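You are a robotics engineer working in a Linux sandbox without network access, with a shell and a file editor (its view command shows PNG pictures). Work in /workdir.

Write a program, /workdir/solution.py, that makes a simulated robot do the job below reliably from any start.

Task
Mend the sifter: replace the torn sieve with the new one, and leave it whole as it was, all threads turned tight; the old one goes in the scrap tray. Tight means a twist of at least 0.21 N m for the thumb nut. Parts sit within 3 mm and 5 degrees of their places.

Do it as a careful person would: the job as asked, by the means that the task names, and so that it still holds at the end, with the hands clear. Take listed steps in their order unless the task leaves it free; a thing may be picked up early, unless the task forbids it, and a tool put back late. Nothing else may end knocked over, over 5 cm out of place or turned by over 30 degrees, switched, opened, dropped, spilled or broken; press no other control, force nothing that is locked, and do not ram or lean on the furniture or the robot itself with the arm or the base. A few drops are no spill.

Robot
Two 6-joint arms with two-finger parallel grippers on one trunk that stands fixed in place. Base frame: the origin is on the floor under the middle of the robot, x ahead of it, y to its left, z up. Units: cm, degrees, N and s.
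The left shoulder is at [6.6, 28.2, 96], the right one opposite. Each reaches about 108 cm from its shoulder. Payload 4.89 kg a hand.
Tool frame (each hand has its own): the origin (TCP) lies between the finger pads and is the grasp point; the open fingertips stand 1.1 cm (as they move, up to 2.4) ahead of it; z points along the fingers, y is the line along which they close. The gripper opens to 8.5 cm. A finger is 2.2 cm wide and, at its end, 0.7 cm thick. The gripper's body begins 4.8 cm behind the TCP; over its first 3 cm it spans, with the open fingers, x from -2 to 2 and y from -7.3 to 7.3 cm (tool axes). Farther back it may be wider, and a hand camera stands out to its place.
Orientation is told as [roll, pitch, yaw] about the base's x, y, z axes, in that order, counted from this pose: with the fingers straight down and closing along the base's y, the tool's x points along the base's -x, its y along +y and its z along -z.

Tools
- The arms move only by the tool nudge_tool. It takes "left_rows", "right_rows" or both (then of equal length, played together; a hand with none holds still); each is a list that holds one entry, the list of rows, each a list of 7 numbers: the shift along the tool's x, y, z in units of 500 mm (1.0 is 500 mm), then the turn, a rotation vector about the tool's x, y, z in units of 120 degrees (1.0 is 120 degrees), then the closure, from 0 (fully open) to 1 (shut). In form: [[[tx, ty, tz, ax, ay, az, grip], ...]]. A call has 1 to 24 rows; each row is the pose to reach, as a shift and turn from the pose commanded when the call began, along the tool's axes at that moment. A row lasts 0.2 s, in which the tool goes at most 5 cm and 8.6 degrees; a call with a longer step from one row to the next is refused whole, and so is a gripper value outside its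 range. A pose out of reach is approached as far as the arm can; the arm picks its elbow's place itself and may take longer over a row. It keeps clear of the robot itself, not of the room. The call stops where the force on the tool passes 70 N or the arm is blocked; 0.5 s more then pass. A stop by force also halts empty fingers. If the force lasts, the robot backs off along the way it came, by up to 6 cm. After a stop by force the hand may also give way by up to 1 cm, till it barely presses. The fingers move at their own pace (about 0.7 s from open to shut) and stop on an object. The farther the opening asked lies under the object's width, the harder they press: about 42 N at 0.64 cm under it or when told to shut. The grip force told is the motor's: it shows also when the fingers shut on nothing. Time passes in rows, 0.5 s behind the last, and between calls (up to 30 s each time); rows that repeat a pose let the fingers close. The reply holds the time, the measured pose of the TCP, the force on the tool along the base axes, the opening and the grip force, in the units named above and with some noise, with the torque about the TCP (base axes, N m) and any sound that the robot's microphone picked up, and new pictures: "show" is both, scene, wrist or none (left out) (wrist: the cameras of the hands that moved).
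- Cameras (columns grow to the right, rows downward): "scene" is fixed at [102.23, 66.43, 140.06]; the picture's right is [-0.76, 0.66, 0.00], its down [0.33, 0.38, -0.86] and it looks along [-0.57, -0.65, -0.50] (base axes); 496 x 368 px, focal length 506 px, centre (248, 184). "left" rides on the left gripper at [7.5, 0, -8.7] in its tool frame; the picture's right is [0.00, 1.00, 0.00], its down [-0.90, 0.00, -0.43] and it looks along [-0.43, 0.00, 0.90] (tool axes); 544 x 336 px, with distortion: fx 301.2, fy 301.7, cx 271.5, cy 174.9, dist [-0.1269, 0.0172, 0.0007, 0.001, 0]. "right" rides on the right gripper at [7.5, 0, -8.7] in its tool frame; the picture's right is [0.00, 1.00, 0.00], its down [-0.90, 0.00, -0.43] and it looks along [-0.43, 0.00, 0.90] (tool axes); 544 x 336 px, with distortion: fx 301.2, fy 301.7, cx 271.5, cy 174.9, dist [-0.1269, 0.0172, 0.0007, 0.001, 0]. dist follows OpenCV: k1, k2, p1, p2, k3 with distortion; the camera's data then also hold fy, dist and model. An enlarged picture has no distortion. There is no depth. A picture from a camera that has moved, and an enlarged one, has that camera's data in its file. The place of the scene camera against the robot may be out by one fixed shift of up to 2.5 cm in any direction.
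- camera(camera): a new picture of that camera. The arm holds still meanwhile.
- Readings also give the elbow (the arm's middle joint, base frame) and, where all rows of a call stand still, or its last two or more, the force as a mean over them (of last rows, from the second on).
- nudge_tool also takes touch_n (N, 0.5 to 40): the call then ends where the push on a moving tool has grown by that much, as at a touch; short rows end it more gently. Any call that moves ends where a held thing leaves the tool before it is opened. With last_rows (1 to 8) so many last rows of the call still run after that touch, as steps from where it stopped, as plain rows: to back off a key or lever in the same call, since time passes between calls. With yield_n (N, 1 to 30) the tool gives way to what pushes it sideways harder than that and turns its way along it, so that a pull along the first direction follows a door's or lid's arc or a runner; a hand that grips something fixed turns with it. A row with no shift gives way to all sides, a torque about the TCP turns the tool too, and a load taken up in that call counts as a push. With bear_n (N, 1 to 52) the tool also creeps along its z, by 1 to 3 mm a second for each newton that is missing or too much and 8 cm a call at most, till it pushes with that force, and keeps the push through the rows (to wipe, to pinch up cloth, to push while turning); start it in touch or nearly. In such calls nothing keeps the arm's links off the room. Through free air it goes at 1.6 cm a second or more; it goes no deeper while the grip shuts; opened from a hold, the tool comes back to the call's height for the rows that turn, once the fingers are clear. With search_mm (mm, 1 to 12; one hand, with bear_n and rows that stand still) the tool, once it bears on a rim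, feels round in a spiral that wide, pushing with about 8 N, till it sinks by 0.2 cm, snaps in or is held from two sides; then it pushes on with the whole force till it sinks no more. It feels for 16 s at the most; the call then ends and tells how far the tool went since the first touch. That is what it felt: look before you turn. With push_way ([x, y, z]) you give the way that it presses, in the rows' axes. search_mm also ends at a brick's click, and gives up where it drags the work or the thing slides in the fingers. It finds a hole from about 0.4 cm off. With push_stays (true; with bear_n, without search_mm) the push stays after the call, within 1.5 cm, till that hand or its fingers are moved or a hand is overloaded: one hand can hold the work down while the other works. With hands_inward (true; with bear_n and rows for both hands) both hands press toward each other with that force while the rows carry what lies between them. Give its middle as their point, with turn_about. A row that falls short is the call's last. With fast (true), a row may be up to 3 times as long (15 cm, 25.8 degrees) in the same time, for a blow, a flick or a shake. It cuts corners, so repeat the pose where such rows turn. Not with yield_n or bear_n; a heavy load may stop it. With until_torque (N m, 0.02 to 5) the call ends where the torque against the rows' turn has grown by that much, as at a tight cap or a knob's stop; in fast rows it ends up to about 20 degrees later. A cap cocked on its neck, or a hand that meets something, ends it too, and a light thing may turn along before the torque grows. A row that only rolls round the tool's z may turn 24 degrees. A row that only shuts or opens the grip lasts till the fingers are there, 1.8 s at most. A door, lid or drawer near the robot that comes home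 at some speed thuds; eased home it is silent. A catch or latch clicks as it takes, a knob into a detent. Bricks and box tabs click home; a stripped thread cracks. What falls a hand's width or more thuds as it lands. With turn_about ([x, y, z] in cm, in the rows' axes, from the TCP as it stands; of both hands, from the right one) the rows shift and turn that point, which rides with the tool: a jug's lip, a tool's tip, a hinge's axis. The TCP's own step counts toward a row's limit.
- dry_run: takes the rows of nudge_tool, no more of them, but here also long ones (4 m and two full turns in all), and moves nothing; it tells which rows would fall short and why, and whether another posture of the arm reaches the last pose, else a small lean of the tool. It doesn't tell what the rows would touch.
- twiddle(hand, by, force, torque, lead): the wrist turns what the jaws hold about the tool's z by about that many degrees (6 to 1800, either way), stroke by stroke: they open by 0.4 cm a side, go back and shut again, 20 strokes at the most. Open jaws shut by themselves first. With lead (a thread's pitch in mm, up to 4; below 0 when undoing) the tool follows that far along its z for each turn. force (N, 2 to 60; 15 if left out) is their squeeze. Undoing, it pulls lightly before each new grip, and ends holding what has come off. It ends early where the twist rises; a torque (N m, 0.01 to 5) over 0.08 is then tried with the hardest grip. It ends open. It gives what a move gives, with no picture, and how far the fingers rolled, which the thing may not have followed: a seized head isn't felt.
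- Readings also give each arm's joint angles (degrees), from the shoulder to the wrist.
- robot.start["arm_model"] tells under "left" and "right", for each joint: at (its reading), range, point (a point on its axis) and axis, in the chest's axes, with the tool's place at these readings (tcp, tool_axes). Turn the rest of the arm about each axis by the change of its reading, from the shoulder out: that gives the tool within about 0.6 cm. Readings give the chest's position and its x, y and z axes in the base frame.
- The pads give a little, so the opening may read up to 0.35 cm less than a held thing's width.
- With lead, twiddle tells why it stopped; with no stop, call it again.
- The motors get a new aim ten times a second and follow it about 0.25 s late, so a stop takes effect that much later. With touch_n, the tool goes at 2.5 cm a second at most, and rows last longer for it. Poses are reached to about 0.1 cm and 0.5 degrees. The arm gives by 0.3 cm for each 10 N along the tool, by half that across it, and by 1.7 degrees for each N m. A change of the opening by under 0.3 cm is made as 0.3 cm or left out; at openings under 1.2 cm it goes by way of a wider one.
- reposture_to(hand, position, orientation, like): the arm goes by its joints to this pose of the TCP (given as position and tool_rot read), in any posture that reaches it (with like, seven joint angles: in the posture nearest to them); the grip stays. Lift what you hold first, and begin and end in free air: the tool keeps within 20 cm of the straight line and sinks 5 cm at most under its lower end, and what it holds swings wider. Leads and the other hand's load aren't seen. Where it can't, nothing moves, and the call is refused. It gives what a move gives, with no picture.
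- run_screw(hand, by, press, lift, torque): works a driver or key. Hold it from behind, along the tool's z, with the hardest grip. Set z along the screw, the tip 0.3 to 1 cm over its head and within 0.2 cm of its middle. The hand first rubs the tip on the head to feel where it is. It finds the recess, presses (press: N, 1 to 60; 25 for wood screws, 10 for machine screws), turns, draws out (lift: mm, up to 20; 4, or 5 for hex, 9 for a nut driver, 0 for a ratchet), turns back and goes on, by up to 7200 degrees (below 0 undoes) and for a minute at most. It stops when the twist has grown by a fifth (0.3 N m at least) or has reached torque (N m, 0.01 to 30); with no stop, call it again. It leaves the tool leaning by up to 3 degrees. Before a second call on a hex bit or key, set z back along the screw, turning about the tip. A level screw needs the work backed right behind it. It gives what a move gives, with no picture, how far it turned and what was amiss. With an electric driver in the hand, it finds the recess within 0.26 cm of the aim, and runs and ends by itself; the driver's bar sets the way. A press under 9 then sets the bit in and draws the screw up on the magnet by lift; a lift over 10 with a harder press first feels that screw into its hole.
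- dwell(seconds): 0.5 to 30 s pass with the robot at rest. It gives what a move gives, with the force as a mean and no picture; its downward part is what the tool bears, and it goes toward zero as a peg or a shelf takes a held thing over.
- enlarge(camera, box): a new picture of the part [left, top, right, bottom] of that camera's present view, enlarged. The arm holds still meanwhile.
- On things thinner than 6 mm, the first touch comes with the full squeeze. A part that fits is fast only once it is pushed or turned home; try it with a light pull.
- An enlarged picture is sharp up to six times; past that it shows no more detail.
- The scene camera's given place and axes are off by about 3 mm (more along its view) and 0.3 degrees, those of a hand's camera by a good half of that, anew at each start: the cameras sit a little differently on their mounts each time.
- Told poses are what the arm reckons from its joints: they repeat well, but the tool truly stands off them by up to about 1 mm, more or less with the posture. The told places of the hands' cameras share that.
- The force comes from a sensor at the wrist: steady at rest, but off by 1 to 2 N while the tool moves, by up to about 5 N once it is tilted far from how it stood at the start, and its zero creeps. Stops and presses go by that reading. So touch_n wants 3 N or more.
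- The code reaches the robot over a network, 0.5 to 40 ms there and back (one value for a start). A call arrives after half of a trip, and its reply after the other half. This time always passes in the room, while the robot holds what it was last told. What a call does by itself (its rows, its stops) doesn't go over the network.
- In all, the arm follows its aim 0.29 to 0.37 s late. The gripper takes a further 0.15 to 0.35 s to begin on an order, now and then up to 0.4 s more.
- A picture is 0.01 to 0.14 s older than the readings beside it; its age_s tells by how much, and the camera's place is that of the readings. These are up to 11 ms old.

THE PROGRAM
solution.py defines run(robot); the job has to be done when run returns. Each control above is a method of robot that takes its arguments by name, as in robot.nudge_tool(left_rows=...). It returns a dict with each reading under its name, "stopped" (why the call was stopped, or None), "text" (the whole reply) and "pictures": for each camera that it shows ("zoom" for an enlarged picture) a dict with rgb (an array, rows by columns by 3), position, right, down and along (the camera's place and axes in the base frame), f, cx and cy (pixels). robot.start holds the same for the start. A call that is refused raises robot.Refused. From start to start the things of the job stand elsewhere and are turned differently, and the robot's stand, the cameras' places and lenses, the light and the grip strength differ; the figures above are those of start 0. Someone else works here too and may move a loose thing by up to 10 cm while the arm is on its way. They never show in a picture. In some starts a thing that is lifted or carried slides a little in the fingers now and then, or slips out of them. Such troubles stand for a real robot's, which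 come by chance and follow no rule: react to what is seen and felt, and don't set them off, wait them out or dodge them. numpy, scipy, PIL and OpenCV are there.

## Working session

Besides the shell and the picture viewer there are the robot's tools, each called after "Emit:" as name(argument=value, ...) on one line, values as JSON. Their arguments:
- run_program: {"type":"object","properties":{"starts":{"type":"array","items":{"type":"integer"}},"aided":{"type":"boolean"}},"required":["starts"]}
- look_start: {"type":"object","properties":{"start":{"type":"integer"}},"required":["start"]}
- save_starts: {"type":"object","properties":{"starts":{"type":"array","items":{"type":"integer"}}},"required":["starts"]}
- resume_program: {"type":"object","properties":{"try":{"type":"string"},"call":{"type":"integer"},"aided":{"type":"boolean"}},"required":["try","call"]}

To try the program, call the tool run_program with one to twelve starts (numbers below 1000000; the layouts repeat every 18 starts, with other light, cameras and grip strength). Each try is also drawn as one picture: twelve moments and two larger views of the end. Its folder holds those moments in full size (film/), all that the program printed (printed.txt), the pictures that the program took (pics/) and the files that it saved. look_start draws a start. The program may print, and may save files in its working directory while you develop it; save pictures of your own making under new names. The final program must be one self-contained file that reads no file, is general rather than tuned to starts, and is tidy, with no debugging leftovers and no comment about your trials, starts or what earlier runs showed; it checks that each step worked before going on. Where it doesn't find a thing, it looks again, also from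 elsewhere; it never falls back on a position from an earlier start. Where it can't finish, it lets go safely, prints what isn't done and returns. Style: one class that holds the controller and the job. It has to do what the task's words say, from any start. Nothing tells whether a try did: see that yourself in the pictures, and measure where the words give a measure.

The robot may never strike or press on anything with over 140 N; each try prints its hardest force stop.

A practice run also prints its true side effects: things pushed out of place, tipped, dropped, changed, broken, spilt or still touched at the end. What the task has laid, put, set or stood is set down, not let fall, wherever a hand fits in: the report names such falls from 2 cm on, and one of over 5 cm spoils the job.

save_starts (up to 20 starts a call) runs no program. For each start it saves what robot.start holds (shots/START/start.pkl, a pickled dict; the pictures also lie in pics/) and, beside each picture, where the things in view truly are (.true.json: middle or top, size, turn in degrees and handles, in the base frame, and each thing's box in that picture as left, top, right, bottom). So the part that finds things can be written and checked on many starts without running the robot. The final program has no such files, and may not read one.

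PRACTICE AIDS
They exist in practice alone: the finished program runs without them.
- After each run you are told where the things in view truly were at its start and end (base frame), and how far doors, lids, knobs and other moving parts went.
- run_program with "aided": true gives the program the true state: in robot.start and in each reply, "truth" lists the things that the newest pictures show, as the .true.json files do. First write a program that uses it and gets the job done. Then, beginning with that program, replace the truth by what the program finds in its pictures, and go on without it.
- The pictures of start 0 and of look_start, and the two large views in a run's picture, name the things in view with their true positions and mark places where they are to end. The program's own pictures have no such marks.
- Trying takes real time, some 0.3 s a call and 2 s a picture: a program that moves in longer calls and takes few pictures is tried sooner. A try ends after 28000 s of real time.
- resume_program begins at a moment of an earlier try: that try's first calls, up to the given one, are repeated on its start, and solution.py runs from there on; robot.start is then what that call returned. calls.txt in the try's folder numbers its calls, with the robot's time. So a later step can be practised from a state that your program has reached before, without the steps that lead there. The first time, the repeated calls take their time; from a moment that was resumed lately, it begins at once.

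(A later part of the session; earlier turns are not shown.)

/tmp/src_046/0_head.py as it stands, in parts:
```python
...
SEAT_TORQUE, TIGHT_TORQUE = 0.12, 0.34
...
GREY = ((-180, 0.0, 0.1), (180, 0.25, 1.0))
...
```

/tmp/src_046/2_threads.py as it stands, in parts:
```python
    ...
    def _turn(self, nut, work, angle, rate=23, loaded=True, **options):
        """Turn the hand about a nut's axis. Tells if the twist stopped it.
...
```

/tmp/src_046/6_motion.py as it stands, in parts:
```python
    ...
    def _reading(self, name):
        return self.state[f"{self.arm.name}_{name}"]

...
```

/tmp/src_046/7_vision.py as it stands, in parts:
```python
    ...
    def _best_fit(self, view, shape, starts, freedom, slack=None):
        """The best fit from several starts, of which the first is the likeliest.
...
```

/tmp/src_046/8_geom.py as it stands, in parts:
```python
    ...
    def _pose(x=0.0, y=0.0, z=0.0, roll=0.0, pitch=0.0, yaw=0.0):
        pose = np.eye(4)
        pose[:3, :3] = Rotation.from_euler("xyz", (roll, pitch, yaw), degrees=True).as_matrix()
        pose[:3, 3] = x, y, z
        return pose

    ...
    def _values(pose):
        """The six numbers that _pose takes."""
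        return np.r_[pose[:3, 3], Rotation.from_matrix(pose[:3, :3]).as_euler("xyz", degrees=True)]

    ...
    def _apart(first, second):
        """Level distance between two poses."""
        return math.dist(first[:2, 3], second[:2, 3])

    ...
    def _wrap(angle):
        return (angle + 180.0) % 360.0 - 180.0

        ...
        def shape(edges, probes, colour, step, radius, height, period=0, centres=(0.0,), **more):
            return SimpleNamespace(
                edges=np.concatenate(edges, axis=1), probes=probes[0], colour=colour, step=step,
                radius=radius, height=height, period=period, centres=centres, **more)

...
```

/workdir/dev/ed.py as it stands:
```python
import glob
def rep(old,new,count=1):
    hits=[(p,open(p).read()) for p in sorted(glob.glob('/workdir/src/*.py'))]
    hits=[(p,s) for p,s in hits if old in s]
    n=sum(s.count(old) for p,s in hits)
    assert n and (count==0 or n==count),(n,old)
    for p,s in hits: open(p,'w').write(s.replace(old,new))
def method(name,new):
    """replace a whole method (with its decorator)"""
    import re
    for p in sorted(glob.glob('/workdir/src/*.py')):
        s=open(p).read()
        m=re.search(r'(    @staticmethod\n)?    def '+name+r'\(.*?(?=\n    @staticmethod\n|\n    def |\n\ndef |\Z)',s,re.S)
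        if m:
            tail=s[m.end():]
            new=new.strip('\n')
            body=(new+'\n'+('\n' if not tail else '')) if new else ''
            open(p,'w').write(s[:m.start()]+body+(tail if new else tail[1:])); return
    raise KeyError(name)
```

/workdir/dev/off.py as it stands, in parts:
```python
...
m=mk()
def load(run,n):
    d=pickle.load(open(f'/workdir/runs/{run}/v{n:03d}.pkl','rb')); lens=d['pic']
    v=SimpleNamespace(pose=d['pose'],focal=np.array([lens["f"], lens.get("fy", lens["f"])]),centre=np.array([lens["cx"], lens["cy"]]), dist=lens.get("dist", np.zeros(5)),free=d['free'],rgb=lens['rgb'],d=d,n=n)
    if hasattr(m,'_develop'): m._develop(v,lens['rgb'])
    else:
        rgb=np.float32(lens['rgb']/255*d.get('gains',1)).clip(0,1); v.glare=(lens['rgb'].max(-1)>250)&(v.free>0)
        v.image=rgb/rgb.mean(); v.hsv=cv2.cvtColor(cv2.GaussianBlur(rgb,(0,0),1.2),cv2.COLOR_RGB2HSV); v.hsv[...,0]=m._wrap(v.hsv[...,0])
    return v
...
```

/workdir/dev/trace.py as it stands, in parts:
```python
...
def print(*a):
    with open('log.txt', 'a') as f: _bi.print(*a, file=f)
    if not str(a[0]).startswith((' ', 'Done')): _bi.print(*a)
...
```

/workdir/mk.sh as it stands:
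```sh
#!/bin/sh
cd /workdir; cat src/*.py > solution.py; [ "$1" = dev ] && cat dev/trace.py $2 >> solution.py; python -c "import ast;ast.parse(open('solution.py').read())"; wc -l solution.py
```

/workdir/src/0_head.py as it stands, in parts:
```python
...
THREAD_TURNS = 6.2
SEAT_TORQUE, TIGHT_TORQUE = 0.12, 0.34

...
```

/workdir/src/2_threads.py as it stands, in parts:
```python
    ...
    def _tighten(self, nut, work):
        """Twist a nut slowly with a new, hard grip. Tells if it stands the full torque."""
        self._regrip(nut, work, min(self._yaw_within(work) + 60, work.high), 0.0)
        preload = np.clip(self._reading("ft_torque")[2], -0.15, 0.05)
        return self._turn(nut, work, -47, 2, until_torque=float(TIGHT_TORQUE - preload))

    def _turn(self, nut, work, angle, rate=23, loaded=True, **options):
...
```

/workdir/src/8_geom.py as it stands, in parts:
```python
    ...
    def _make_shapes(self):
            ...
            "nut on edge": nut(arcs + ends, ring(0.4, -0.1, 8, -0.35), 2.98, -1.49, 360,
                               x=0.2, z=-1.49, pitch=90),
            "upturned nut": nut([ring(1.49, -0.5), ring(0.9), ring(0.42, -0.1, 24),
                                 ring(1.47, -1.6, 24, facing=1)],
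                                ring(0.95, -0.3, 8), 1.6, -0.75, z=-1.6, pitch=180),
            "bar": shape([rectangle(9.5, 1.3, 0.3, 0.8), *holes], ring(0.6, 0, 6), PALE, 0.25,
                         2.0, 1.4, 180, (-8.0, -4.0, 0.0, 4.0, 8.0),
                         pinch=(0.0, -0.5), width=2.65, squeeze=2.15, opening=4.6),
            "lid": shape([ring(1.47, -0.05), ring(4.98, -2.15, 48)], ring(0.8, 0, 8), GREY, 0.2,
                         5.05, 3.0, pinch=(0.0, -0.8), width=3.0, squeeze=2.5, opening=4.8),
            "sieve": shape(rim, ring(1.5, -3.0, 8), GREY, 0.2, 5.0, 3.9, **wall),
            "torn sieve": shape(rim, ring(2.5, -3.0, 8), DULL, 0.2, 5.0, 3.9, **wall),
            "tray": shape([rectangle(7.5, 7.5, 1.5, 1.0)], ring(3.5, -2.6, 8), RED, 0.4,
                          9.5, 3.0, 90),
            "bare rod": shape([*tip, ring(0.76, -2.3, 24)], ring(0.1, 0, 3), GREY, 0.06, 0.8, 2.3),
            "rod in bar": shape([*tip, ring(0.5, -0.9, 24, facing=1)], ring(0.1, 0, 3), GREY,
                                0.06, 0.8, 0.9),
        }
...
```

View /workdir/pics/a1.png

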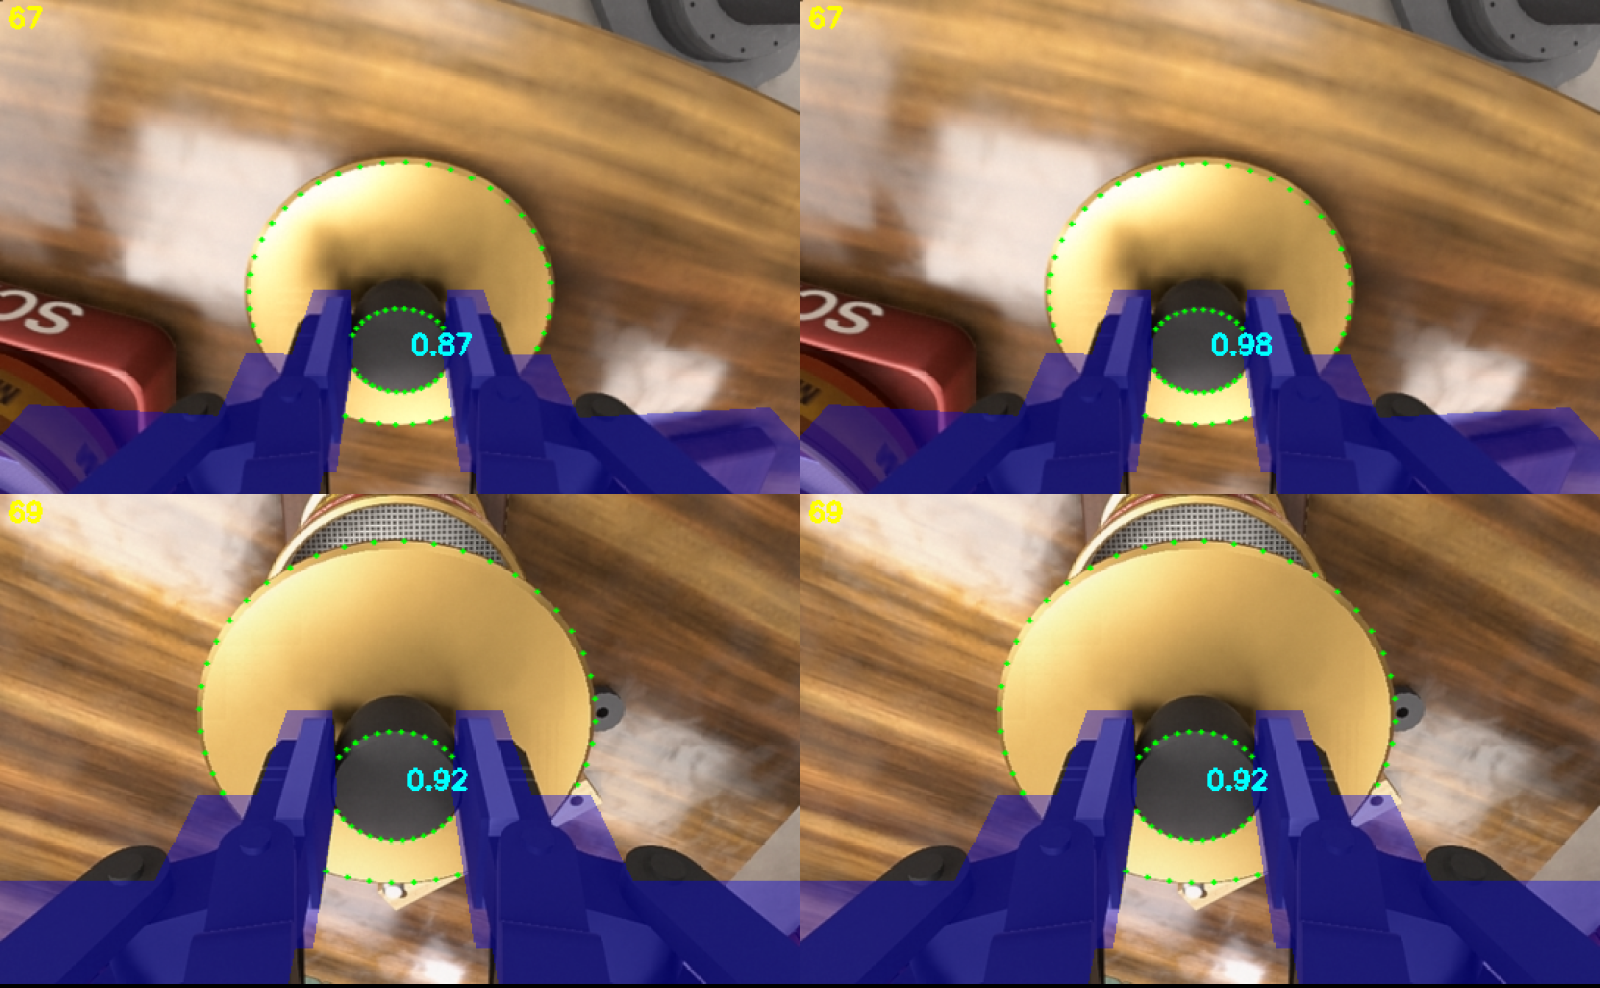

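```bash
cd /workdir && cat > /tmp/gl.py <<'EOF'
import sys; sys.path.insert(0,'/workdir/dev')
from off import *
import copy
inv=np.linalg.inv
R=[r for r in pickle.load(open('/tmp/gx.pkl','rb')) if r[2]=='lid']
import re
pairs=[]
for run,n,_,_ in R:
    L=[int(re.search(r' v(\d+)',l).group(1)) for l in open(f'/workdir/runs/{run}/log.txt') if 'GAUGE' in l]
    pairs.append((load(run,L[L.index(n)-1]),load(run,n)))
fr=(0.3,0.1,0.3,1.5,3,1); ring=m._ring
np.set_printoptions(precision=2,suppress=True,linewidth=170)
for name,edges in {
 'old':[ring(4.98,-2.15,48)],
 'a':[ring(4.87,-2.1,36),ring(5.03,-2.25,36)],
 'b':[ring(4.85,-2.1,36),ring(5.0,-2.3,36)],
 'c':[ring(4.9,-2.1,36),ring(5.05,-2.25,36)],
 'd':[ring(4.85,-2.05,36),ring(5.0,-2.2,36)],
 'e':[ring(4.87,-2.1,48)],
 'f':[ring(4.87,-2.1,48),ring(5.03,-2.25,48,facing=1)],
 }.items():
    s=copy.copy(m.shapes['lid']); s.edges=np.concatenate([ring(1.47,-.05),*edges],axis=1); A=[]
    for va,vb in pairs:
        g=va.d['grip']; e=va.d['hand']@inv(g); p,q=m._best_fit(va,s,[e],fr); bias=inv(p)@e
        e=vb.d['hand']@inv(g)@inv(bias); p,q2=m._best_fit(vb,s,[e],fr)
        A.append([*m._values(inv(e)@p)[:5],q,q2,*m._values(bias)[[0,2,4]]])
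    A=np.array(A); print(name,'p90',np.percentile(abs(A[:,:5]),90,axis=0),'max',abs(A[:,:5]).max(0),'q',np.percentile(A[:,5:7],[0,10,50],axis=0).ravel(),'bias',A[:,7:].mean(0),A[:,7:].std(0))
EOF
python /tmp/gl.py
```

```text
old p90 [0.18 0.05 0.2  0.92 0.7 ] max [0.24 0.16 0.28 1.31 1.03] q [0.85 0.83 0.88 0.89 0.93 0.93] bias [-0.03  0.08  0.15] [0.1  0.15 0.42]
a p90 [0.07 0.04 0.05 0.39 0.32] max [0.23 0.18 0.17 0.58 0.72] q [0.83 0.81 0.87 0.86 0.91 0.91] bias [0.02 0.03 0.29] [0.07 0.1  0.51]
b p90 [0.07 0.04 0.06 0.37 0.38] max [0.12 0.17 0.13 0.67 0.95] q [0.86 0.81 0.88 0.88 0.92 0.93] bias [ 0.03 -0.03  0.42] [0.1  0.11 0.64]
c p90 [0.07 0.04 0.05 0.39 0.35] max [0.12 0.18 0.12 0.56 1.76] q [0.84 0.82 0.87 0.87 0.91 0.91] bias [-0.    0.08  0.26] [0.08 0.11 0.48]
d p90 [0.06 0.04 0.04 0.42 0.32] max [0.23 0.17 0.16 0.71 0.68] q [0.8  0.82 0.87 0.87 0.91 0.92] bias [0.03 0.   0.14] [0.07 0.1  0.35]
e p90 [0.07 0.04 0.08 0.68 0.47] max [0.22 0.19 0.23 1.11 1.24] q [0.86 0.83 0.89 0.88 0.92 0.93] bias [ 0.04 -0.09  0.25] [0.14 0.15 0.39]
f p90 [0.16 0.04 0.17 0.3  0.65] max [0.21 0.17 0.27 0.67 1.36] q [0.85 0.84 0.9  0.88 0.93 0.94] bias [ 0.01 -0.02  0.31] [0.1  0.13 0.44]
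```

```bash
cd /workdir && cat > /tmp/e5.py <<'EOF'
import sys; sys.path.insert(0,'/workdir/dev')
from ed import *
rep('''            "lid": shape([ring(1.47, -0.05), ring(4.98, -2.15, 48)], ring(0.8, 0, 8), GREY, 0.2,
                         5.05, 3.0, pinch=(0.0, -0.8), width=3.0, squeeze=2.5, opening=4.8),''',
'''            "lid": shape([ring(1.47, -0.05), ring(4.88, -2.1), ring(5.03, -2.25)],
                         ring(0.8, 0, 8), GREY, 0.2, 5.05, 3.0,
                         pinch=(0.0, -0.8), width=3.0, squeeze=2.5, opening=4.8),''')
rep('''        """Twist a nut slowly with a new, hard grip. Tells if it stands the full torque."""''',
'''        """Twist a nut slowly with a new, hard grip. Tells if it is tight.

        It is if it stands the full torque, or most of it while the fingers slip round.
        """''')
rep('''        return self._turn(nut, work, -47, 2, until_torque=float(TIGHT_TORQUE - preload))
''','''        stopped = self._turn(nut, work, -47, 2, until_torque=float(FULL_TORQUE - preload))
        return stopped or self._reading("ft_torque")[2] > SLIP_TORQUE
''')
rep('''SEAT_TORQUE, TIGHT_TORQUE = 0.12, 0.34''','''SEAT_TORQUE, SLIP_TORQUE, FULL_TORQUE = 0.12, 0.26, 0.34''')
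EOF
python /tmp/e5.py; ./mk.sh dev; grep -h "close_on(.*nut 0.00" runs/03[367]*/log.txt runs/046*/log.txt | sed 's/.*\///' | sort -n | uniq -c | tr '\n' ';'; grep -A3 "nut 0.00" runs/046_start5107/log.txt | grep "turn(.*-47" | cut -c1-150
```

```text
1481 solution.py
      1 31;     14 32;     21 33;     12 34;     13 35;     24 36;      7 37;     30 38;      5 39;      8 40;     18 41;     35 42;     22 43;     19 44;     23 45;   824.6 c436 turn(first nut left[-179,141] -47 2) -> True <68.13 6.89 97.97|-0.2 -0.2 83.0> F[1.2, 0.5, 0.0] T-0.16 w2.88/35
   831.8 c442 turn(first nut left[-179,141] -47 2) -> True <68.13 6.93 97.92|-0.4 0.4 140.1> F[1.5, 1.0, 0.4] T-0.31 w2.91/34
   969.8 c516 turn(second nut left[-189,131] -47 2) -> True <70.93 -9.01 97.92|-0.1 -0.1 73.1> F[0.1, 0.3, 0.9] T-0.15 w2.97/35
   976.6 c522 turn(second nut left[-189,131] -47 2) -> True <70.95 -8.99 97.95|-0.1 0.0 129.5> F[2.0, 1.0, -0.2] T-0.32 w3.00/35
```

Emit:
run_program(starts=[3033,3034,3035,3036,3037,3038,3039,3040,3041,3042,3043,3044], aided=true)

```text
start 3033: the program ran to its end; ended at 1067 s after 568 calls; force stops 0; side effects: none; picture: runs/048_start3033/film.png
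truly, at the start (base frame, cm): sifter stand middle [86.1, 20.0, 86.0], turned -79.0 degrees; sieve pan middle [86.1, 20.0, 79.7], turned -79.0 degrees; blue sieve middle [86.1, 20.0, 82.9], turned -79.0 degrees; new sieve middle [66.0, 31.1, 77.9], turned 165.0 degrees; red sieve middle [86.1, 20.0, 89.3], turned -79.0 degrees; sieve lid middle [86.1, 20.0, 92.2], turned -79.0 degrees; clamp bar middle [86.1, 20.0, 94.4], turned -79.0 degrees; thumb nut middle [84.5, 27.9, 95.9], turned -79.0 degrees; thumb nut middle [87.6, 12.2, 95.9], turned -79.0 degrees; torn sieve middle [86.1, 20.0, 86.1], turned -79.0 degrees; scrap tray top [94.0, -5.0, 76.4], turned -45.0 degrees
truly, at the end (base frame, cm): sifter stand middle [86.0, 19.8, 86.0], turned -80.0 degrees; sieve pan middle [85.9, 19.8, 79.7], turned -79.0 degrees; blue sieve middle [85.9, 19.8, 82.9], turned -79.0 degrees; new sieve middle [85.9, 19.8, 86.1], turned 86.0 degrees; red sieve middle [85.9, 19.8, 89.3], turned -138.0 degrees; sieve lid middle [85.8, 19.8, 92.2], turned 179.0 degrees; clamp bar middle [85.9, 19.9, 94.4], turned -80.0 degrees; thumb nut middle [84.6, 27.7, 95.9], turned 3.0 degrees; thumb nut middle [87.3, 11.9, 95.9], turned 15.0 degrees; torn sieve middle [93.9, -5.0, 78.3], turned -54.0 degrees
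Trying again to put on the new sieve: the new sieve is not where it was
Trying again to put on the upper sieve: the upper sieve has slipped out of the fingers
Trying again to put on the lid: the lid has slipped out of the fingers

start 3034: the program ran to its end; ended at 952 s after 522 calls; force stops 0; side effects: none; picture: runs/048_start3034/film.png
truly, at the start (base frame, cm): sifter stand middle [68.3, 19.0, 86.0], turned -4.0 degrees; sieve pan middle [68.3, 19.0, 79.7], turned -4.0 degrees; blue sieve middle [68.3, 19.0, 82.9], turned -4.0 degrees; new sieve middle [58.0, 35.9, 77.9], turned -125.0 degrees; red sieve middle [68.3, 19.0, 89.3], turned -4.0 degrees; sieve lid middle [68.3, 19.0, 92.2], turned -4.0 degrees; clamp bar middle [68.3, 19.0, 94.4], turned -4.0 degrees; thumb nut middle [60.3, 19.6, 95.9], turned -4.0 degrees; thumb nut middle [76.3, 18.4, 95.9], turned -4.0 degrees; torn sieve middle [68.3, 19.0, 86.1], turned -4.0 degrees; scrap tray top [83.4, -1.4, 76.4], turned -45.0 degrees
truly, at the end (base frame, cm): sifter stand middle [68.4, 18.8, 86.0], turned -6.0 degrees; sieve pan middle [68.3, 18.7, 79.7], turned -6.0 degrees; blue sieve middle [68.3, 18.7, 82.9], turned -6.0 degrees; new sieve middle [68.3, 18.7, 86.2], turned -131.0 degrees; red sieve middle [68.3, 18.7, 89.4], turned -9.0 degrees; sieve lid middle [68.2, 18.7, 92.3], turned -7.0 degrees; clamp bar middle [68.4, 18.7, 94.5], turned -6.0 degrees; thumb nut middle [60.5, 19.6, 95.9], turned 95.0 degrees; thumb nut middle [76.4, 17.9, 96.0], turned 148.0 degrees; torn sieve middle [83.2, -1.6, 78.3], turned -45.0 degrees
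Trying again to put on the clamp bar: the clamp bar does not go home
Trying again to screw the second nut tight: the fingers have missed the second nut

start 3035: the program ran to its end; ended at 1884 s after 867 calls; force stops 0; side effects: none; picture: runs/048_start3035/film.png
truly, at the start (base frame, cm): sifter stand middle [76.6, -0.6, 86.0], turned -30.0 degrees; sieve pan middle [76.6, -0.6, 79.7], turned -30.0 degrees; blue sieve middle [76.6, -0.6, 82.9], turned -30.0 degrees; new sieve middle [55.2, 19.7, 77.9], turned 25.0 degrees; red sieve middle [76.6, -0.6, 89.3], turned -30.0 degrees; sieve lid middle [76.6, -0.6, 92.2], turned -30.0 degrees; clamp bar middle [76.6, -0.6, 94.4], turned -30.0 degrees; thumb nut middle [69.7, 3.4, 95.9], turned -30.0 degrees; thumb nut middle [83.6, -4.7, 95.9], turned -30.0 degrees; torn sieve middle [76.6, -0.6, 86.1], turned -30.0 degrees; scrap tray top [94.0, -19.1, 76.4], turned -45.0 degrees
truly, at the end (base frame, cm): sifter stand middle [77.1, -1.1, 86.0], turned -33.0 degrees; sieve pan middle [77.2, -1.2, 79.7], turned -33.0 degrees; blue sieve middle [77.2, -1.2, 82.9], turned -33.0 degrees; new sieve middle [77.2, -1.2, 86.1], turned -6.0 degrees; red sieve middle [77.2, -1.2, 89.3], turned -33.0 degrees; sieve lid middle [77.2, -1.2, 92.2], turned -32.0 degrees; clamp bar middle [77.1, -1.0, 94.4], turned -33.0 degrees; thumb nut middle [70.4, 3.2, 95.9], turned 42.0 degrees; thumb nut middle [83.8, -5.4, 95.9], turned 27.0 degrees; torn sieve middle [93.8, -19.4, 78.3], turned -26.0 degrees; scrap tray top [94.0, -19.1, 76.4], turned -45.0 degrees
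Trying again to unscrew the second nut: the second nut has slipped out of the fingers
Trying again to unscrew the second nut: the second nut is not where it was
Trying again to unscrew the second nut: the second nut has slipped out of the fingers
Trying again to unscrew the second nut: the second nut has slipped out of the fingers
Trying again to put on the new sieve: the new sieve does not go home
Trying again to screw the second nut tight: the second nut had to be turned over
Trying again to screw the second nut tight: the second nut has slipped out of the fingers
Trying again to screw the second nut tight: no grip suits the second nut and its spot
Trying again to turn the second nut over: the second nut is not seen in its place
Trying again to screw the second nut tight: the second nut had to be turned over
Trying again to screw the second nut tight: the second nut is not where it was seen
Trying again to screw the second nut tight: the second nut had to be turned over

start 3036: the program ran to its end; ended at 1163 s after 612 calls; force stops 0; side effects: none; picture: runs/048_start3036/film.png
truly, at the start (base frame, cm): sifter stand middle [75.9, 15.8, 86.0], turned -59.0 degrees; sieve pan middle [75.9, 15.8, 79.7], turned -59.0 degrees; blue sieve middle [75.9, 15.8, 82.9], turned -59.0 degrees; new sieve middle [63.8, 34.9, 77.9], turned -14.0 degrees; red sieve middle [75.9, 15.8, 89.3], turned -59.0 degrees; sieve lid middle [75.9, 15.8, 92.2], turned -59.0 degrees; clamp bar middle [75.9, 15.8, 94.4], turned -59.0 degrees; thumb nut middle [71.7, 22.7, 95.9], turned -59.0 degrees; thumb nut middle [80.0, 9.0, 95.9], turned -59.0 degrees; torn sieve middle [75.9, 15.8, 86.1], turned -59.0 degrees; scrap tray top [94.0, -12.0, 76.4],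 turned -45.0 degrees
truly, at the end (base frame, cm): sifter stand middle [76.0, 16.1, 86.0], turned -59.0 degrees; sieve pan middle [75.9, 16.0, 79.7], turned -60.0 degrees; blue sieve middle [75.9, 16.0, 82.9], turned -60.0 degrees; new sieve middle [75.9, 16.0, 86.1], turned -75.0 degrees; red sieve middle [75.9, 16.0, 89.3], turned -60.0 degrees; sieve lid middle [75.9, 16.0, 92.2], turned -60.0 degrees; clamp bar middle [76.0, 16.1, 94.4], turned -59.0 degrees; thumb nut middle [71.9, 22.9, 95.9], turned 161.0 degrees; thumb nut middle [80.1, 9.2, 95.9], turned 27.0 degrees; torn sieve middle [93.7, -12.1, 78.3], turned -95.0 degrees
Trying again to put on the new sieve: the fingers have missed the new sieve
Trying again to put on the new sieve: the new sieve has slipped out of the fingers
Trying again to put on the clamp bar: the clamp bar does not go home
Trying again to put on the clamp bar: the clamp bar does not go home
Trying again to put on the clamp bar: the clamp bar does not go home
Trying again to screw the first nut tight: the first nut has slipped out of the fingers

start 3037: the program ran to its end; ended at 962 s after 524 calls; force stops 0; side effects: none; picture: runs/048_start3037/film.png
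truly, at the start (base frame, cm): sifter stand middle [69.8, -0.8, 86.0], turned -80.0 degrees; sieve pan middle [69.8, -0.8, 79.7], turned -80.0 degrees; blue sieve middle [69.8, -0.8, 82.9], turned -80.0 degrees; new sieve middle [54.5, 25.2, 77.9], turned 78.0 degrees; red sieve middle [69.8, -0.8, 89.3], turned -80.0 degrees; sieve lid middle [69.8, -0.8, 92.2], turned -80.0 degrees; clamp bar middle [69.8, -0.8, 94.4], turned -80.0 degrees; thumb nut middle [68.3, 7.0, 95.9], turned -80.0 degrees; thumb nut middle [71.2, -8.7, 95.9], turned -80.0 degrees; torn sieve middle [69.8, -0.8, 86.1], turned -80.0 degrees; scrap tray top [90.5, -15.6, 76.4], turned -45.0 degrees
truly, at the end (base frame, cm): sifter stand middle [69.6, -1.0, 86.0], turned -81.0 degrees; sieve pan middle [69.5, -1.0, 79.7], turned -81.0 degrees; blue sieve middle [69.4, -1.0, 82.9], turned -81.0 degrees; new sieve middle [69.4, -1.0, 86.1], turned -4.0 degrees; red sieve middle [69.4, -1.0, 89.3], turned -81.0 degrees; sieve lid middle [69.4, -1.0, 92.2], turned -81.0 degrees; clamp bar middle [69.5, -1.1, 94.4], turned -81.0 degrees; thumb nut middle [68.3, 6.9, 95.9], turned 4.0 degrees; thumb nut middle [70.8, -8.9, 95.9], turned 0.0 degrees; torn sieve middle [90.4, -15.4, 78.3], turned -85.0 degrees

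start 3038: the program ran to its end; ended at 1064 s after 545 calls; force stops 0; side effects: none; picture: runs/048_start3038/film.png
truly, at the start (base frame, cm): sifter stand middle [77.5, 10.8, 86.0], turned -86.0 degrees; sieve pan middle [77.5, 10.8, 79.7], turned -86.0 degrees; blue sieve middle [77.5, 10.8, 82.9], turned -86.0 degrees; new sieve middle [63.2, 28.4, 77.9], turned 38.0 degrees; red sieve middle [77.5, 10.8, 89.3], turned -86.0 degrees; sieve lid middle [77.5, 10.8, 92.2], turned -86.0 degrees; clamp bar middle [77.5, 10.8, 94.4], turned -86.0 degrees; thumb nut middle [77.1, 18.8, 95.9], turned -86.0 degrees; thumb nut middle [78.0, 2.8, 95.9], turned -86.0 degrees; torn sieve middle [77.5, 10.8, 86.1], turned -86.0 degrees; scrap tray top [87.0, -12.0, 76.4], turned -45.0 degrees
truly, at the end (base frame, cm): sifter stand middle [77.5, 10.6, 86.0], turned -88.0 degrees; sieve pan middle [77.3, 10.6, 79.7], turned -88.0 degrees; blue sieve middle [77.3, 10.6, 82.9], turned -87.0 degrees; new sieve middle [77.3, 10.6, 86.1], turned 32.0 degrees; red sieve middle [77.3, 10.6, 89.3], turned -87.0 degrees; sieve lid middle [77.3, 10.6, 92.2], turned -91.0 degrees; clamp bar middle [77.4, 10.7, 94.5], turned -88.0 degrees; thumb nut middle [77.1, 18.6, 96.0], turned 146.0 degrees; thumb nut middle [77.8, 2.6, 96.0], turned 29.0 degrees; torn sieve middle [87.1, -12.1, 78.3], turned -114.0 degrees
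Trying again to unscrew the first nut: the first nut has slipped out of the fingers
Trying again to put on the clamp bar: the fingers do not get round the clamp bar

start 3039: the program ran to its end; ended at 1006 s after 542 calls; force stops 0; side effects: none; picture: runs/048_start3039/film.png
truly, at the start (base frame, cm): sifter stand middle [72.0, 5.2, 86.0], turned -81.0 degrees; sieve pan middle [72.0, 5.2, 79.7], turned -81.0 degrees; blue sieve middle [72.0, 5.2, 82.9], turned -81.0 degrees; new sieve middle [57.8, 24.4, 77.9], turned 155.0 degrees; red sieve middle [72.0, 5.2, 89.3], turned -81.0 degrees; sieve lid middle [72.0, 5.2, 92.2], turned -81.0 degrees; clamp bar middle [72.0, 5.2, 94.4], turned -81.0 degrees; thumb nut middle [70.7, 13.1, 95.9], turned -81.0 degrees; thumb nut middle [73.3, -2.7, 95.9], turned -81.0 degrees; torn sieve middle [72.0, 5.2, 86.1], turned -81.0 degrees; scrap tray top [94.0, -12.0, 76.4], turned -45.0 degrees
truly, at the end (base frame, cm): sifter stand middle [71.8, 5.3, 86.0], turned -80.0 degrees; sieve pan middle [71.8, 5.3, 79.7], turned -81.0 degrees; blue sieve middle [71.8, 5.3, 82.9], turned -81.0 degrees; new sieve middle [71.8, 5.3, 86.2], turned 74.0 degrees; red sieve middle [71.8, 5.3, 89.4], turned -78.0 degrees; sieve lid middle [71.9, 5.4, 92.3], turned -78.0 degrees; clamp bar middle [71.7, 5.4, 94.5], turned -80.0 degrees; thumb nut middle [70.4, 13.2, 95.9], turned -1.0 degrees; thumb nut middle [73.2, -2.6, 96.0], turned 33.0 degrees; torn sieve middle [93.8, -12.1, 78.3], turned -55.0 degrees; scrap tray top [94.0, -12.0, 76.4], turned -45.0 degrees

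start 3040: the program ran to its end; ended at 1053 s after 578 calls; force stops 0; side effects: none; picture: runs/048_start3040/film.png
truly, at the start (base frame, cm): sifter stand middle [64.6, 2.9, 86.0], turned -18.0 degrees; sieve pan middle [64.6, 2.9, 79.7], turned -18.0 degrees; blue sieve middle [64.6, 2.9, 82.9], turned -18.0 degrees; new sieve middle [56.8, 32.6, 77.9], turned -139.0 degrees; red sieve middle [64.6, 2.9, 89.3], turned -18.0 degrees; sieve lid middle [64.6, 2.9, 92.2], turned -18.0 degrees; clamp bar middle [64.6, 2.9, 94.4], turned -18.0 degrees; thumb nut middle [57.0, 5.3, 95.9], turned -18.0 degrees; thumb nut middle [72.2, 0.5, 95.9], turned -18.0 degrees; torn sieve middle [64.6, 2.9, 86.1], turned -18.0 degrees; scrap tray top [83.4, -8.5, 76.4], turned -45.0 degrees
truly, at the end (base frame, cm): sifter stand middle [64.9, 3.0, 86.0], turned -16.0 degrees; sieve pan middle [64.9, 2.9, 79.7], turned -17.0 degrees; blue sieve middle [64.9, 2.9, 82.9], turned -17.0 degrees; new sieve middle [64.9, 2.9, 86.1], turned -153.0 degrees; red sieve middle [64.9, 3.0, 89.3], turned -17.0 degrees; sieve lid middle [64.9, 3.0, 92.2], turned 62.0 degrees; clamp bar middle [64.9, 3.1, 94.4], turned -16.0 degrees; thumb nut middle [57.2, 5.3, 95.9], turned 70.0 degrees; thumb nut middle [72.6, 0.8, 95.9], turned -171.0 degrees; torn sieve middle [83.3, -8.7, 78.3], turned -5.0 degrees; scrap tray top [83.4, -8.5, 76.4], turned -45.0 degrees
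Trying again to take off the lid: the lid has slipped out of the fingers
Trying again to put on the new sieve: the new sieve is not where it was
Trying again to put on the clamp bar: the clamp bar does not go home
Trying again to put on the clamp bar: the clamp bar does not go home

start 3041: the program ran to its end; ended at 1265 s after 680 calls; force stops 0; side effects: none; picture: runs/048_start3041/film.png
truly, at the start (base frame, cm): sifter stand middle [79.7, 4.4, 86.0], turned -51.0 degrees; sieve pan middle [79.7, 4.4, 79.7], turned -51.0 degrees; blue sieve middle [79.7, 4.4, 82.9], turned -51.0 degrees; new sieve middle [82.7, 24.7, 77.9], turned 7.0 degrees; red sieve middle [79.7, 4.4, 89.3], turned -51.0 degrees; sieve lid middle [79.7, 4.4, 92.2], turned -51.0 degrees; clamp bar middle [79.7, 4.4, 94.4], turned -51.0 degrees; thumb nut middle [74.6, 10.6, 95.9], turned -51.0 degrees; thumb nut middle [84.7, -1.8, 95.9], turned -51.0 degrees; torn sieve middle [79.7, 4.4, 86.1], turned -51.0 degrees; scrap tray top [101.1, -12.0, 76.4], turned -45.0 degrees
truly, at the end (base frame, cm): sifter stand middle [80.0, 3.9, 86.0], turned -49.0 degrees; sieve pan middle [80.0, 3.9, 79.7], turned -49.0 degrees; blue sieve middle [80.0, 3.9, 82.9], turned -49.0 degrees; new sieve middle [80.0, 3.9, 86.2], turned -42.0 degrees; red sieve middle [80.0, 3.9, 89.4], turned -45.0 degrees; sieve lid middle [79.9, 3.9, 92.3], turned -45.0 degrees; clamp bar middle [79.9, 3.8, 94.5], turned -48.0 degrees; thumb nut middle [74.7, 9.9, 96.0], turned 49.0 degrees; thumb nut middle [85.3, -2.1, 95.9], turned 9.0 degrees; torn sieve middle [101.0, -11.9, 78.3], turned -25.0 degrees; scrap tray top [101.1, -12.0, 76.4], turned -45.0 degrees

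start 3042: the program ran to its end; ended at 933 s after 516 calls; force stops 0; side effects: none; picture: runs/048_start3042/film.png
truly, at the start (base frame, cm): sifter stand middle [55.7, 17.3, 86.0], turned -62.0 degrees; sieve pan middle [55.7, 17.3, 79.7], turned -62.0 degrees; blue sieve middle [55.7, 17.3, 82.9], turned -62.0 degrees; new sieve middle [36.6, 32.4, 77.9], turned -114.0 degrees; red sieve middle [55.7, 17.3, 89.3], turned -62.0 degrees; sieve lid middle [55.7, 17.3, 92.2], turned -62.0 degrees; clamp bar middle [55.7, 17.3, 94.4], turned -62.0 degrees; thumb nut middle [51.8, 24.4, 95.9], turned -62.0 degrees; thumb nut middle [59.5, 10.3, 95.9], turned -62.0 degrees; torn sieve middle [55.7, 17.3, 86.1], turned -62.0 degrees; scrap tray top [79.9, -5.0, 76.4], turned -45.0 degrees
truly, at the end (base frame, cm): sifter stand middle [55.8, 17.8, 86.0], turned -61.0 degrees; sieve pan middle [55.9, 17.9, 79.7], turned -60.0 degrees; blue sieve middle [55.9, 17.9, 82.9], turned -60.0 degrees; new sieve middle [55.9, 17.9, 86.1], turned -178.0 degrees; red sieve middle [55.9, 17.9, 89.4], turned -90.0 degrees; sieve lid middle [55.9, 17.9, 92.2], turned -60.0 degrees; clamp bar middle [55.8, 17.8, 94.5], turned -61.0 degrees; thumb nut middle [51.9, 24.8, 95.9], turned 27.0 degrees; thumb nut middle [59.8, 10.9, 96.0], turned 51.0 degrees; torn sieve middle [79.9, -4.8, 78.3], turned -44.0 degrees; scrap tray top [79.9, -5.0, 76.4], turned -45.0 degrees
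Trying again to put on the upper sieve: the upper sieve is not where it was
Trying again to put on the clamp bar: the clamp bar does not go home

start 3043: the program ran to its end; ended at 988 s after 543 calls; force stops 0; side effects: none; picture: runs/048_start3043/film.png
truly, at the start (base frame, cm): sifter stand middle [83.1, 21.3, 86.0], turned -122.0 degrees; sieve pan middle [83.1, 21.3, 79.7], turned -122.0 degrees; blue sieve middle [83.1, 21.3, 82.9], turned -122.0 degrees; new sieve middle [60.6, 24.7, 77.9], turned 167.0 degrees; red sieve middle [83.1, 21.3, 89.3], turned -122.0 degrees; sieve lid middle [83.1, 21.3, 92.2], turned -122.0 degrees; clamp bar middle [83.1, 21.3, 94.4], turned -122.0 degrees; thumb nut middle [87.4, 28.1, 95.9], turned -122.0 degrees; thumb nut middle [78.8, 14.6, 95.9], turned -122.0 degrees; torn sieve middle [83.1, 21.3, 86.1], turned -122.0 degrees; scrap tray top [94.0, -12.0, 76.4], turned -45.0 degrees
truly, at the end (base frame, cm): sifter stand middle [83.1, 21.1, 86.0], turned -122.0 degrees; sieve pan middle [83.0, 21.0, 79.7], turned -122.0 degrees; blue sieve middle [83.0, 21.0, 82.9], turned -122.0 degrees; new sieve middle [83.0, 21.0, 86.2], turned -132.0 degrees; red sieve middle [83.0, 21.0, 89.4], turned -123.0 degrees; sieve lid middle [83.0, 21.0, 92.3], turned -122.0 degrees; clamp bar middle [83.1, 21.0, 94.5], turned -122.0 degrees; thumb nut middle [87.3, 27.9, 96.0], turned -8.0 degrees; thumb nut middle [78.9, 14.2, 95.9], turned -14.0 degrees; torn sieve middle [93.6, -12.0, 78.3], turned -95.0 degrees

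start 3044: the program ran to its end; ended at 910 s after 510 calls; force stops 0; side effects: none; picture: runs/048_start3044/film.png
truly, at the start (base frame, cm): sifter stand middle [66.5, 19.6, 86.0], turned -53.0 degrees; sieve pan middle [66.5, 19.6, 79.7], turned -53.0 degrees; blue sieve middle [66.5, 19.6, 82.9], turned -53.0 degrees; new sieve middle [50.2, 37.3, 77.9], turned 60.0 degrees; red sieve middle [66.5, 19.6, 89.3], turned -53.0 degrees; sieve lid middle [66.5, 19.6, 92.2], turned -53.0 degrees; clamp bar middle [66.5, 19.6, 94.4], turned -53.0 degrees; thumb nut middle [61.7, 26.0, 95.9], turned -53.0 degrees; thumb nut middle [71.4, 13.3, 95.9], turned -53.0 degrees; torn sieve middle [66.5, 19.6, 86.1], turned -53.0 degrees; scrap tray top [87.0, -5.0, 76.4], turned -45.0 degrees
truly, at the end (base frame, cm): sifter stand middle [66.3, 19.5, 86.0], turned -53.0 degrees; sieve pan middle [66.2, 19.4, 79.7], turned -53.0 degrees; blue sieve middle [66.2, 19.4, 82.9], turned -53.0 degrees; new sieve middle [66.2, 19.4, 86.1], turned 7.0 degrees; red sieve middle [66.2, 19.4, 89.3], turned -53.0 degrees; sieve lid middle [66.2, 19.4, 92.2], turned -54.0 degrees; clamp bar middle [66.3, 19.4, 94.4], turned -53.0 degrees; thumb nut middle [61.5, 25.9, 95.9], turned 32.0 degrees; thumb nut middle [71.1, 13.1, 95.9], turned 34.0 degrees; torn sieve middle [86.8, -4.7, 78.3], turned -136.0 degrees
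Trying again to put on the clamp bar: the clamp bar does not go home
```

```bash
cd /workdir && cp -r src /tmp/src_048; cat > /tmp/bm.py <<'EOF'
import sys; sys.path.insert(0,'/workdir/dev')
from off import *
import re
inv=np.linalg.inv; np.set_printoptions(precision=2,suppress=True,linewidth=170,sign=' ')
def P(s): return m._pose(*map(float,re.findall(r'-?[\d.]+',s)))
def tru(run,n,name,near=None):
    for k in (n,n-1,n+1,n-2,n+2,n-3):
        try: t=load(run,k).d['truth']
        except Exception: continue
        for x in t or []:
            if x['name']==name and 'centre' in x: return np.array(x['centre']),x['yaw']
    return None,None
rows=[]
for d in sorted(glob.glob('/workdir/runs/037*')+glob.glob('/workdir/runs/04[68]*')):
    run=os.path.basename(d); L=open(d+'/log.txt').read().split('\n')
    i0=[i for i,l in enumerate(L) if 'CK' in l and 'put on the clamp' in l]
    if not i0: continue
    sight=None; rods=[]
    for i in range(i0[0],len(L)):
        l=L[i]
        if ' bar <' in l and 'detect' in l and '((' in l: sight=(int(re.search(r'view(\d+)',l).group(1)),P(l.split('((<')[1].split('>')[0]))
        if 'bare rod' in l and '((' in l: rods.append((int(re.search(r'view(\d+)',l).group(1)),P(l.split('((<')[1].split('>')[0])))
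        if 'GAUGE' in l and 'bias' in l: hand0=load(run,int(re.search(r' v(\d+)',l).group(1))).d['hand']; bias=P(l.split('bias')[1]); cum=np.eye(4)
        elif 'GAUGE' in l and 'set_down' not in L[i+1]: gn=int(re.search(r' v(\d+)',l).group(1)); ch=P(l.split('<')[1].split('>')[0])
        if 'set_down' in l and ' 95.10' in l:
            aim=P(l.split('(<')[1].split('>')[0]); h=P(l.split('<')[2].split('>')[0]); res=float(re.search(r'-> (-?[\d.]+)',l).group(1))
            tb,_=tru(run,sight[0],'clamp bar'); ts,ty=tru(run,gn,'sifter stand'); st=(rods[-1][1]+rods[-2][1])/2
            eb=(sight[1][:2,3]-tb[:2])@hand0[:2,:2]; es=(st[:2,3]-ts[:2])@h[:2,:2]
            va=load(run,rods[-1][0]).d['hand']; vb=load(run,rods[-2][0]).d['hand']
            print(run[-4:],'MISS' if res>.48 else '    ','aim %5.2f'%((aim[:2,3]-st[:2,3])@h[:2,0]),'bar err',eb,'stand err',es,'gauge',m._values(ch)[[0,1,2,4,5]],'tot %5.2f'%(es[0]-eb[0]+(aim[:2,3]-st[:2,3])@h[:2,0]-m._values(ch)[0]),'len %.2f'%m._apart(rods[-1][1],rods[-2][1]),'dyaw %4.0f %4.0f'%tuple(m._wrap(m._values(v)[5]-m._values(h)[5]) for v in (va,vb)))
            if res<.48: break
EOF
python /tmp/bm.py
```

```text
3018      aim  0.00 bar err [-0.11 -0.12] stand err [-0.14 -0.12] gauge [ 0.01  0.01  0.05  0.3   0.  ] tot -0.04 len 16.08 dyaw    0    0
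3020      aim -0.01 bar err [ 0.02 -0.06] stand err [ 0.08 -0.03] gauge [ 0.05 -0.04 -0.54  0.7   0.  ] tot  0.00 len 16.01 dyaw    0    0
3023      aim -0.00 bar err [-0.03  0.01] stand err [-0.02  0.03] gauge [ 0.06 -0.04  0.03  0.5  -0.1 ] tot -0.05 len 15.99 dyaw  -30    0
3024      aim -0.00 bar err [-0.07  0.06] stand err [ 0.01 -0.03] gauge [ 0.08 -0.04  0.01  0.7  -0.1 ] tot  0.00 len 15.97 dyaw   -0   -1
3025      aim  0.00 bar err [-0.09 -0.27] stand err [-0.23 -0.07] gauge [-0.07  0.03 -0.04  0.4  -0.1 ] tot -0.06 len 15.99 dyaw   -1   -1
3026      aim -0.00 bar err [-0.14  0.  ] stand err [-0.03  0.02] gauge [ 0.07  0.04 -0.    1.    0.  ] tot  0.04 len 16.04 dyaw   -0   -0
3027 MISS aim  0.00 bar err [-0.09 -0.09] stand err [-0.19 -0.04] gauge [ 0.03  0.06  0.07  0.    0.  ] tot -0.12 len 16.04 dyaw    1    1
3027      aim  0.15 bar err [-0.09 -0.09] stand err [-0.18 -0.03] gauge [ 0.    0.03  0.02  0.   -0.1 ] tot  0.07 len 16.01 dyaw    0   -0
3028      aim -0.01 bar err [-0.18  0.01] stand err [-0.08  0.05] gauge [-0.   -0.02 -0.02  0.3  -0.1 ] tot  0.09 len 15.99 dyaw    0    0
3029      aim  0.00 bar err [-0.13  0.07] stand err [-0.05  0.08] gauge [ 0.1  -0.02 -0.27  0.9   0.2 ] tot -0.02 len 16.00 dyaw    0    0
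3031      aim  0.01 bar err [ 0.03 -0.01] stand err [-0.05  0.04] gauge [-0.07 -0.02 -0.09  0.3  -0.1 ] tot -0.00 len 16.02 dyaw   -2   -1
3032 MISS aim  0.00 bar err [-0.18 -0.04] stand err [-0.    0.06] gauge [ 0.06 -0.08  0.01  0.9   0.1 ] tot  0.12 len 15.99 dyaw    1    1
3032 MISS aim  0.15 bar err [-0.18 -0.04] stand err [ 0.02  0.07] gauge [ 0.03  0.01 -0.04  0.3   0.1 ] tot  0.32 len 15.99 dyaw    0    0
3032      aim -0.15 bar err [-0.18 -0.04] stand err [ 0.    0.06] gauge [ 0.05 -0.02 -0.27  0.2   0.  ] tot -0.02 len 16.03 dyaw    0    0
3030      aim  0.01 bar err [-0.17 -0.02] stand err [-0.02 -0.1 ] gauge [ 0.   -0.1  -0.08  0.3   0.  ] tot  0.16 len 16.01 dyaw    0    0
5006      aim  0.00 bar err [-0.03  0.03] stand err [ 0.01  0.04] gauge [ 0.    0.01 -0.06 -0.8  -0.1 ] tot  0.04 len 16.01 dyaw    0    0
5035      aim -0.01 bar err [-0.17 -0.03] stand err [-0.06  0.03] gauge [-0.03 -0.08  0.01 -0.9   0.  ] tot  0.13 len 16.02 dyaw   -0   -0
5062      aim -0.00 bar err [-0.16 -0.06] stand err [ 0.03 -0.06] gauge [ 0.06  0.02 -0.18  0.8   0.  ] tot  0.13 len 15.98 dyaw    0    0
5067      aim -0.00 bar err [ 0.05  0.06] stand err [ 0.07 -0.04] gauge [ 0.01  0.11 -0.06 -0.5  -0.1 ] tot  0.01 len 16.02 dyaw    1    1
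5107      aim  0.00 bar err [-0.11  0.03] stand err [-0.05  0.03] gauge [ 0.04  0.04 -0.02 -0.4  -0.2 ] tot  0.03 len 15.97 dyaw    0    0
5114      aim -0.00 bar err [-0.04 -0.01] stand err [-0.02  0.05] gauge [ 0.08  0.03  0.    0.7   0.  ] tot -0.06 len 16.00 dyaw    0    0
5152      aim -0.01 bar err [-0.14 -0.07] stand err [-0.05  0.08] gauge [ 0.02  0.03 -0.15  1.1  -0.1 ] tot  0.07 len 15.93 dyaw    0    0
3033      aim  0.00 bar err [-0.13  0.06] stand err [ 0.03  0.11] gauge [-0.09 -0.05 -0.47 -0.7  -0.1 ] tot  0.25 len 15.98 dyaw    0    0
3034 MISS aim  0.00 bar err [ 0.02 -0.07] stand err [-0.04 -0.15] gauge [-0.07  0.01  0.02  0.4   0.  ] tot  0.01 len 16.00 dyaw    1    1
3034      aim  0.16 bar err [ 0.02 -0.07] stand err [-0.04 -0.12] gauge [-0.03  0.02 -0.   -1.1   0.1 ] tot  0.13 len 16.04 dyaw    0    0
3035      aim  0.00 bar err [-0.04  0.02] stand err [ 0.1 -0. ] gauge [ 0.09 -0.01  0.04  0.1   0.1 ] tot  0.05 len 16.04 dyaw   60    0
3036 MISS aim  0.01 bar err [-0.18  0.1 ] stand err [-0.08  0.08] gauge [-0.    0.01  0.03  0.6  -0.1 ] tot  0.11 len 16.02 dyaw   -1   -1
3036 MISS aim  0.15 bar err [-0.18  0.1 ] stand err [-0.08  0.09] gauge [ 0.11  0.06  0.09  4.7  -0.6 ] tot  0.14 len 16.02 dyaw   -1   -1
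3036 MISS aim -0.15 bar err [-0.18  0.1 ] stand err [-0.09  0.08] gauge [ 0.01  0.01  0.02  0.2   0.  ] tot -0.06 len 16.02 dyaw   -0   -0
3036      aim -0.00 bar err [-0.17  0.06] stand err [-0.08  0.08] gauge [ 0.02  0.03 -0.09  0.5   0.  ] tot  0.07 len 16.03 dyaw    0    0
3037      aim -0.00 bar err [-0.09 -0.05] stand err [-0.03  0.05] gauge [-0.01 -0.02 -0.06 -0.3  -0.1 ] tot  0.07 len 15.96 dyaw    0    0
3038      aim  0.00 bar err [-0.06  0.07] stand err [-0.04  0.04] gauge [ 0.07  0.02 -0.1  -0.3   0.  ] tot -0.05 len 15.98 dyaw    0    0
3039      aim -0.00 bar err [-0.2 -0.1] stand err [ 0.  -0.1] gauge [ 0.02  0.07 -0.06 -0.3  -0.1 ] tot  0.18 len 16.02 dyaw    0    0
3040 MISS aim -0.00 bar err [-0.08  0.01] stand err [ 0.07  0.08] gauge [ 0.05  0.01 -0.05  0.4   0.  ] tot  0.10 len 15.97 dyaw   -1   -1
3040 MISS aim  0.15 bar err [-0.08  0.01] stand err [ 0.06  0.15] gauge [ 0.01  0.01 -0.02  0.2  -0.1 ] tot  0.28 len 15.97 dyaw    0    0
3040      aim -0.15 bar err [-0.08  0.01] stand err [ 0.04  0.16] gauge [ 0.01 -0.01 -0.01  0.1  -0.  ] tot -0.04 len 15.95 dyaw    0    0
3041      aim -0.00 bar err [-0.09 -0.02] stand err [-0.15 -0.07] gauge [ 0.   -0.02  0.03  1.   -0.  ] tot -0.06 len 15.98 dyaw  -30    0
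3042 MISS aim  0.00 bar err [-0.16 -0.06] stand err [-0.01  0.08] gauge [-0.01  0.04 -0.01  0.6  -0.1 ] tot  0.16 len 15.98 dyaw   -1   -1
3042      aim  0.14 bar err [-0.16 -0.06] stand err [-0.02  0.09] gauge [ 0.11  0.06  0.35  4.5  -0.6 ] tot  0.17 len 15.97 dyaw   -1   -1
3043      aim -0.00 bar err [-0.08 -0.04] stand err [-0.02 -0.01] gauge [-0.04  0.05 -0.09  0.8   0.  ] tot  0.10 len 16.00 dyaw    0    0
3044 MISS aim  0.00 bar err [-0.15  0.03] stand err [-0.02  0.18] gauge [-0.03  0.   -0.03 -1.2   0.  ] tot  0.17 len 16.02 dyaw    0    0
3044      aim -0.15 bar err [-0.15  0.03] stand err [-0.02  0.18] gauge [-0.02  0.04 -0.01  0.    0.  ] tot  0.01 len 16.04 dyaw   -0   -0
```

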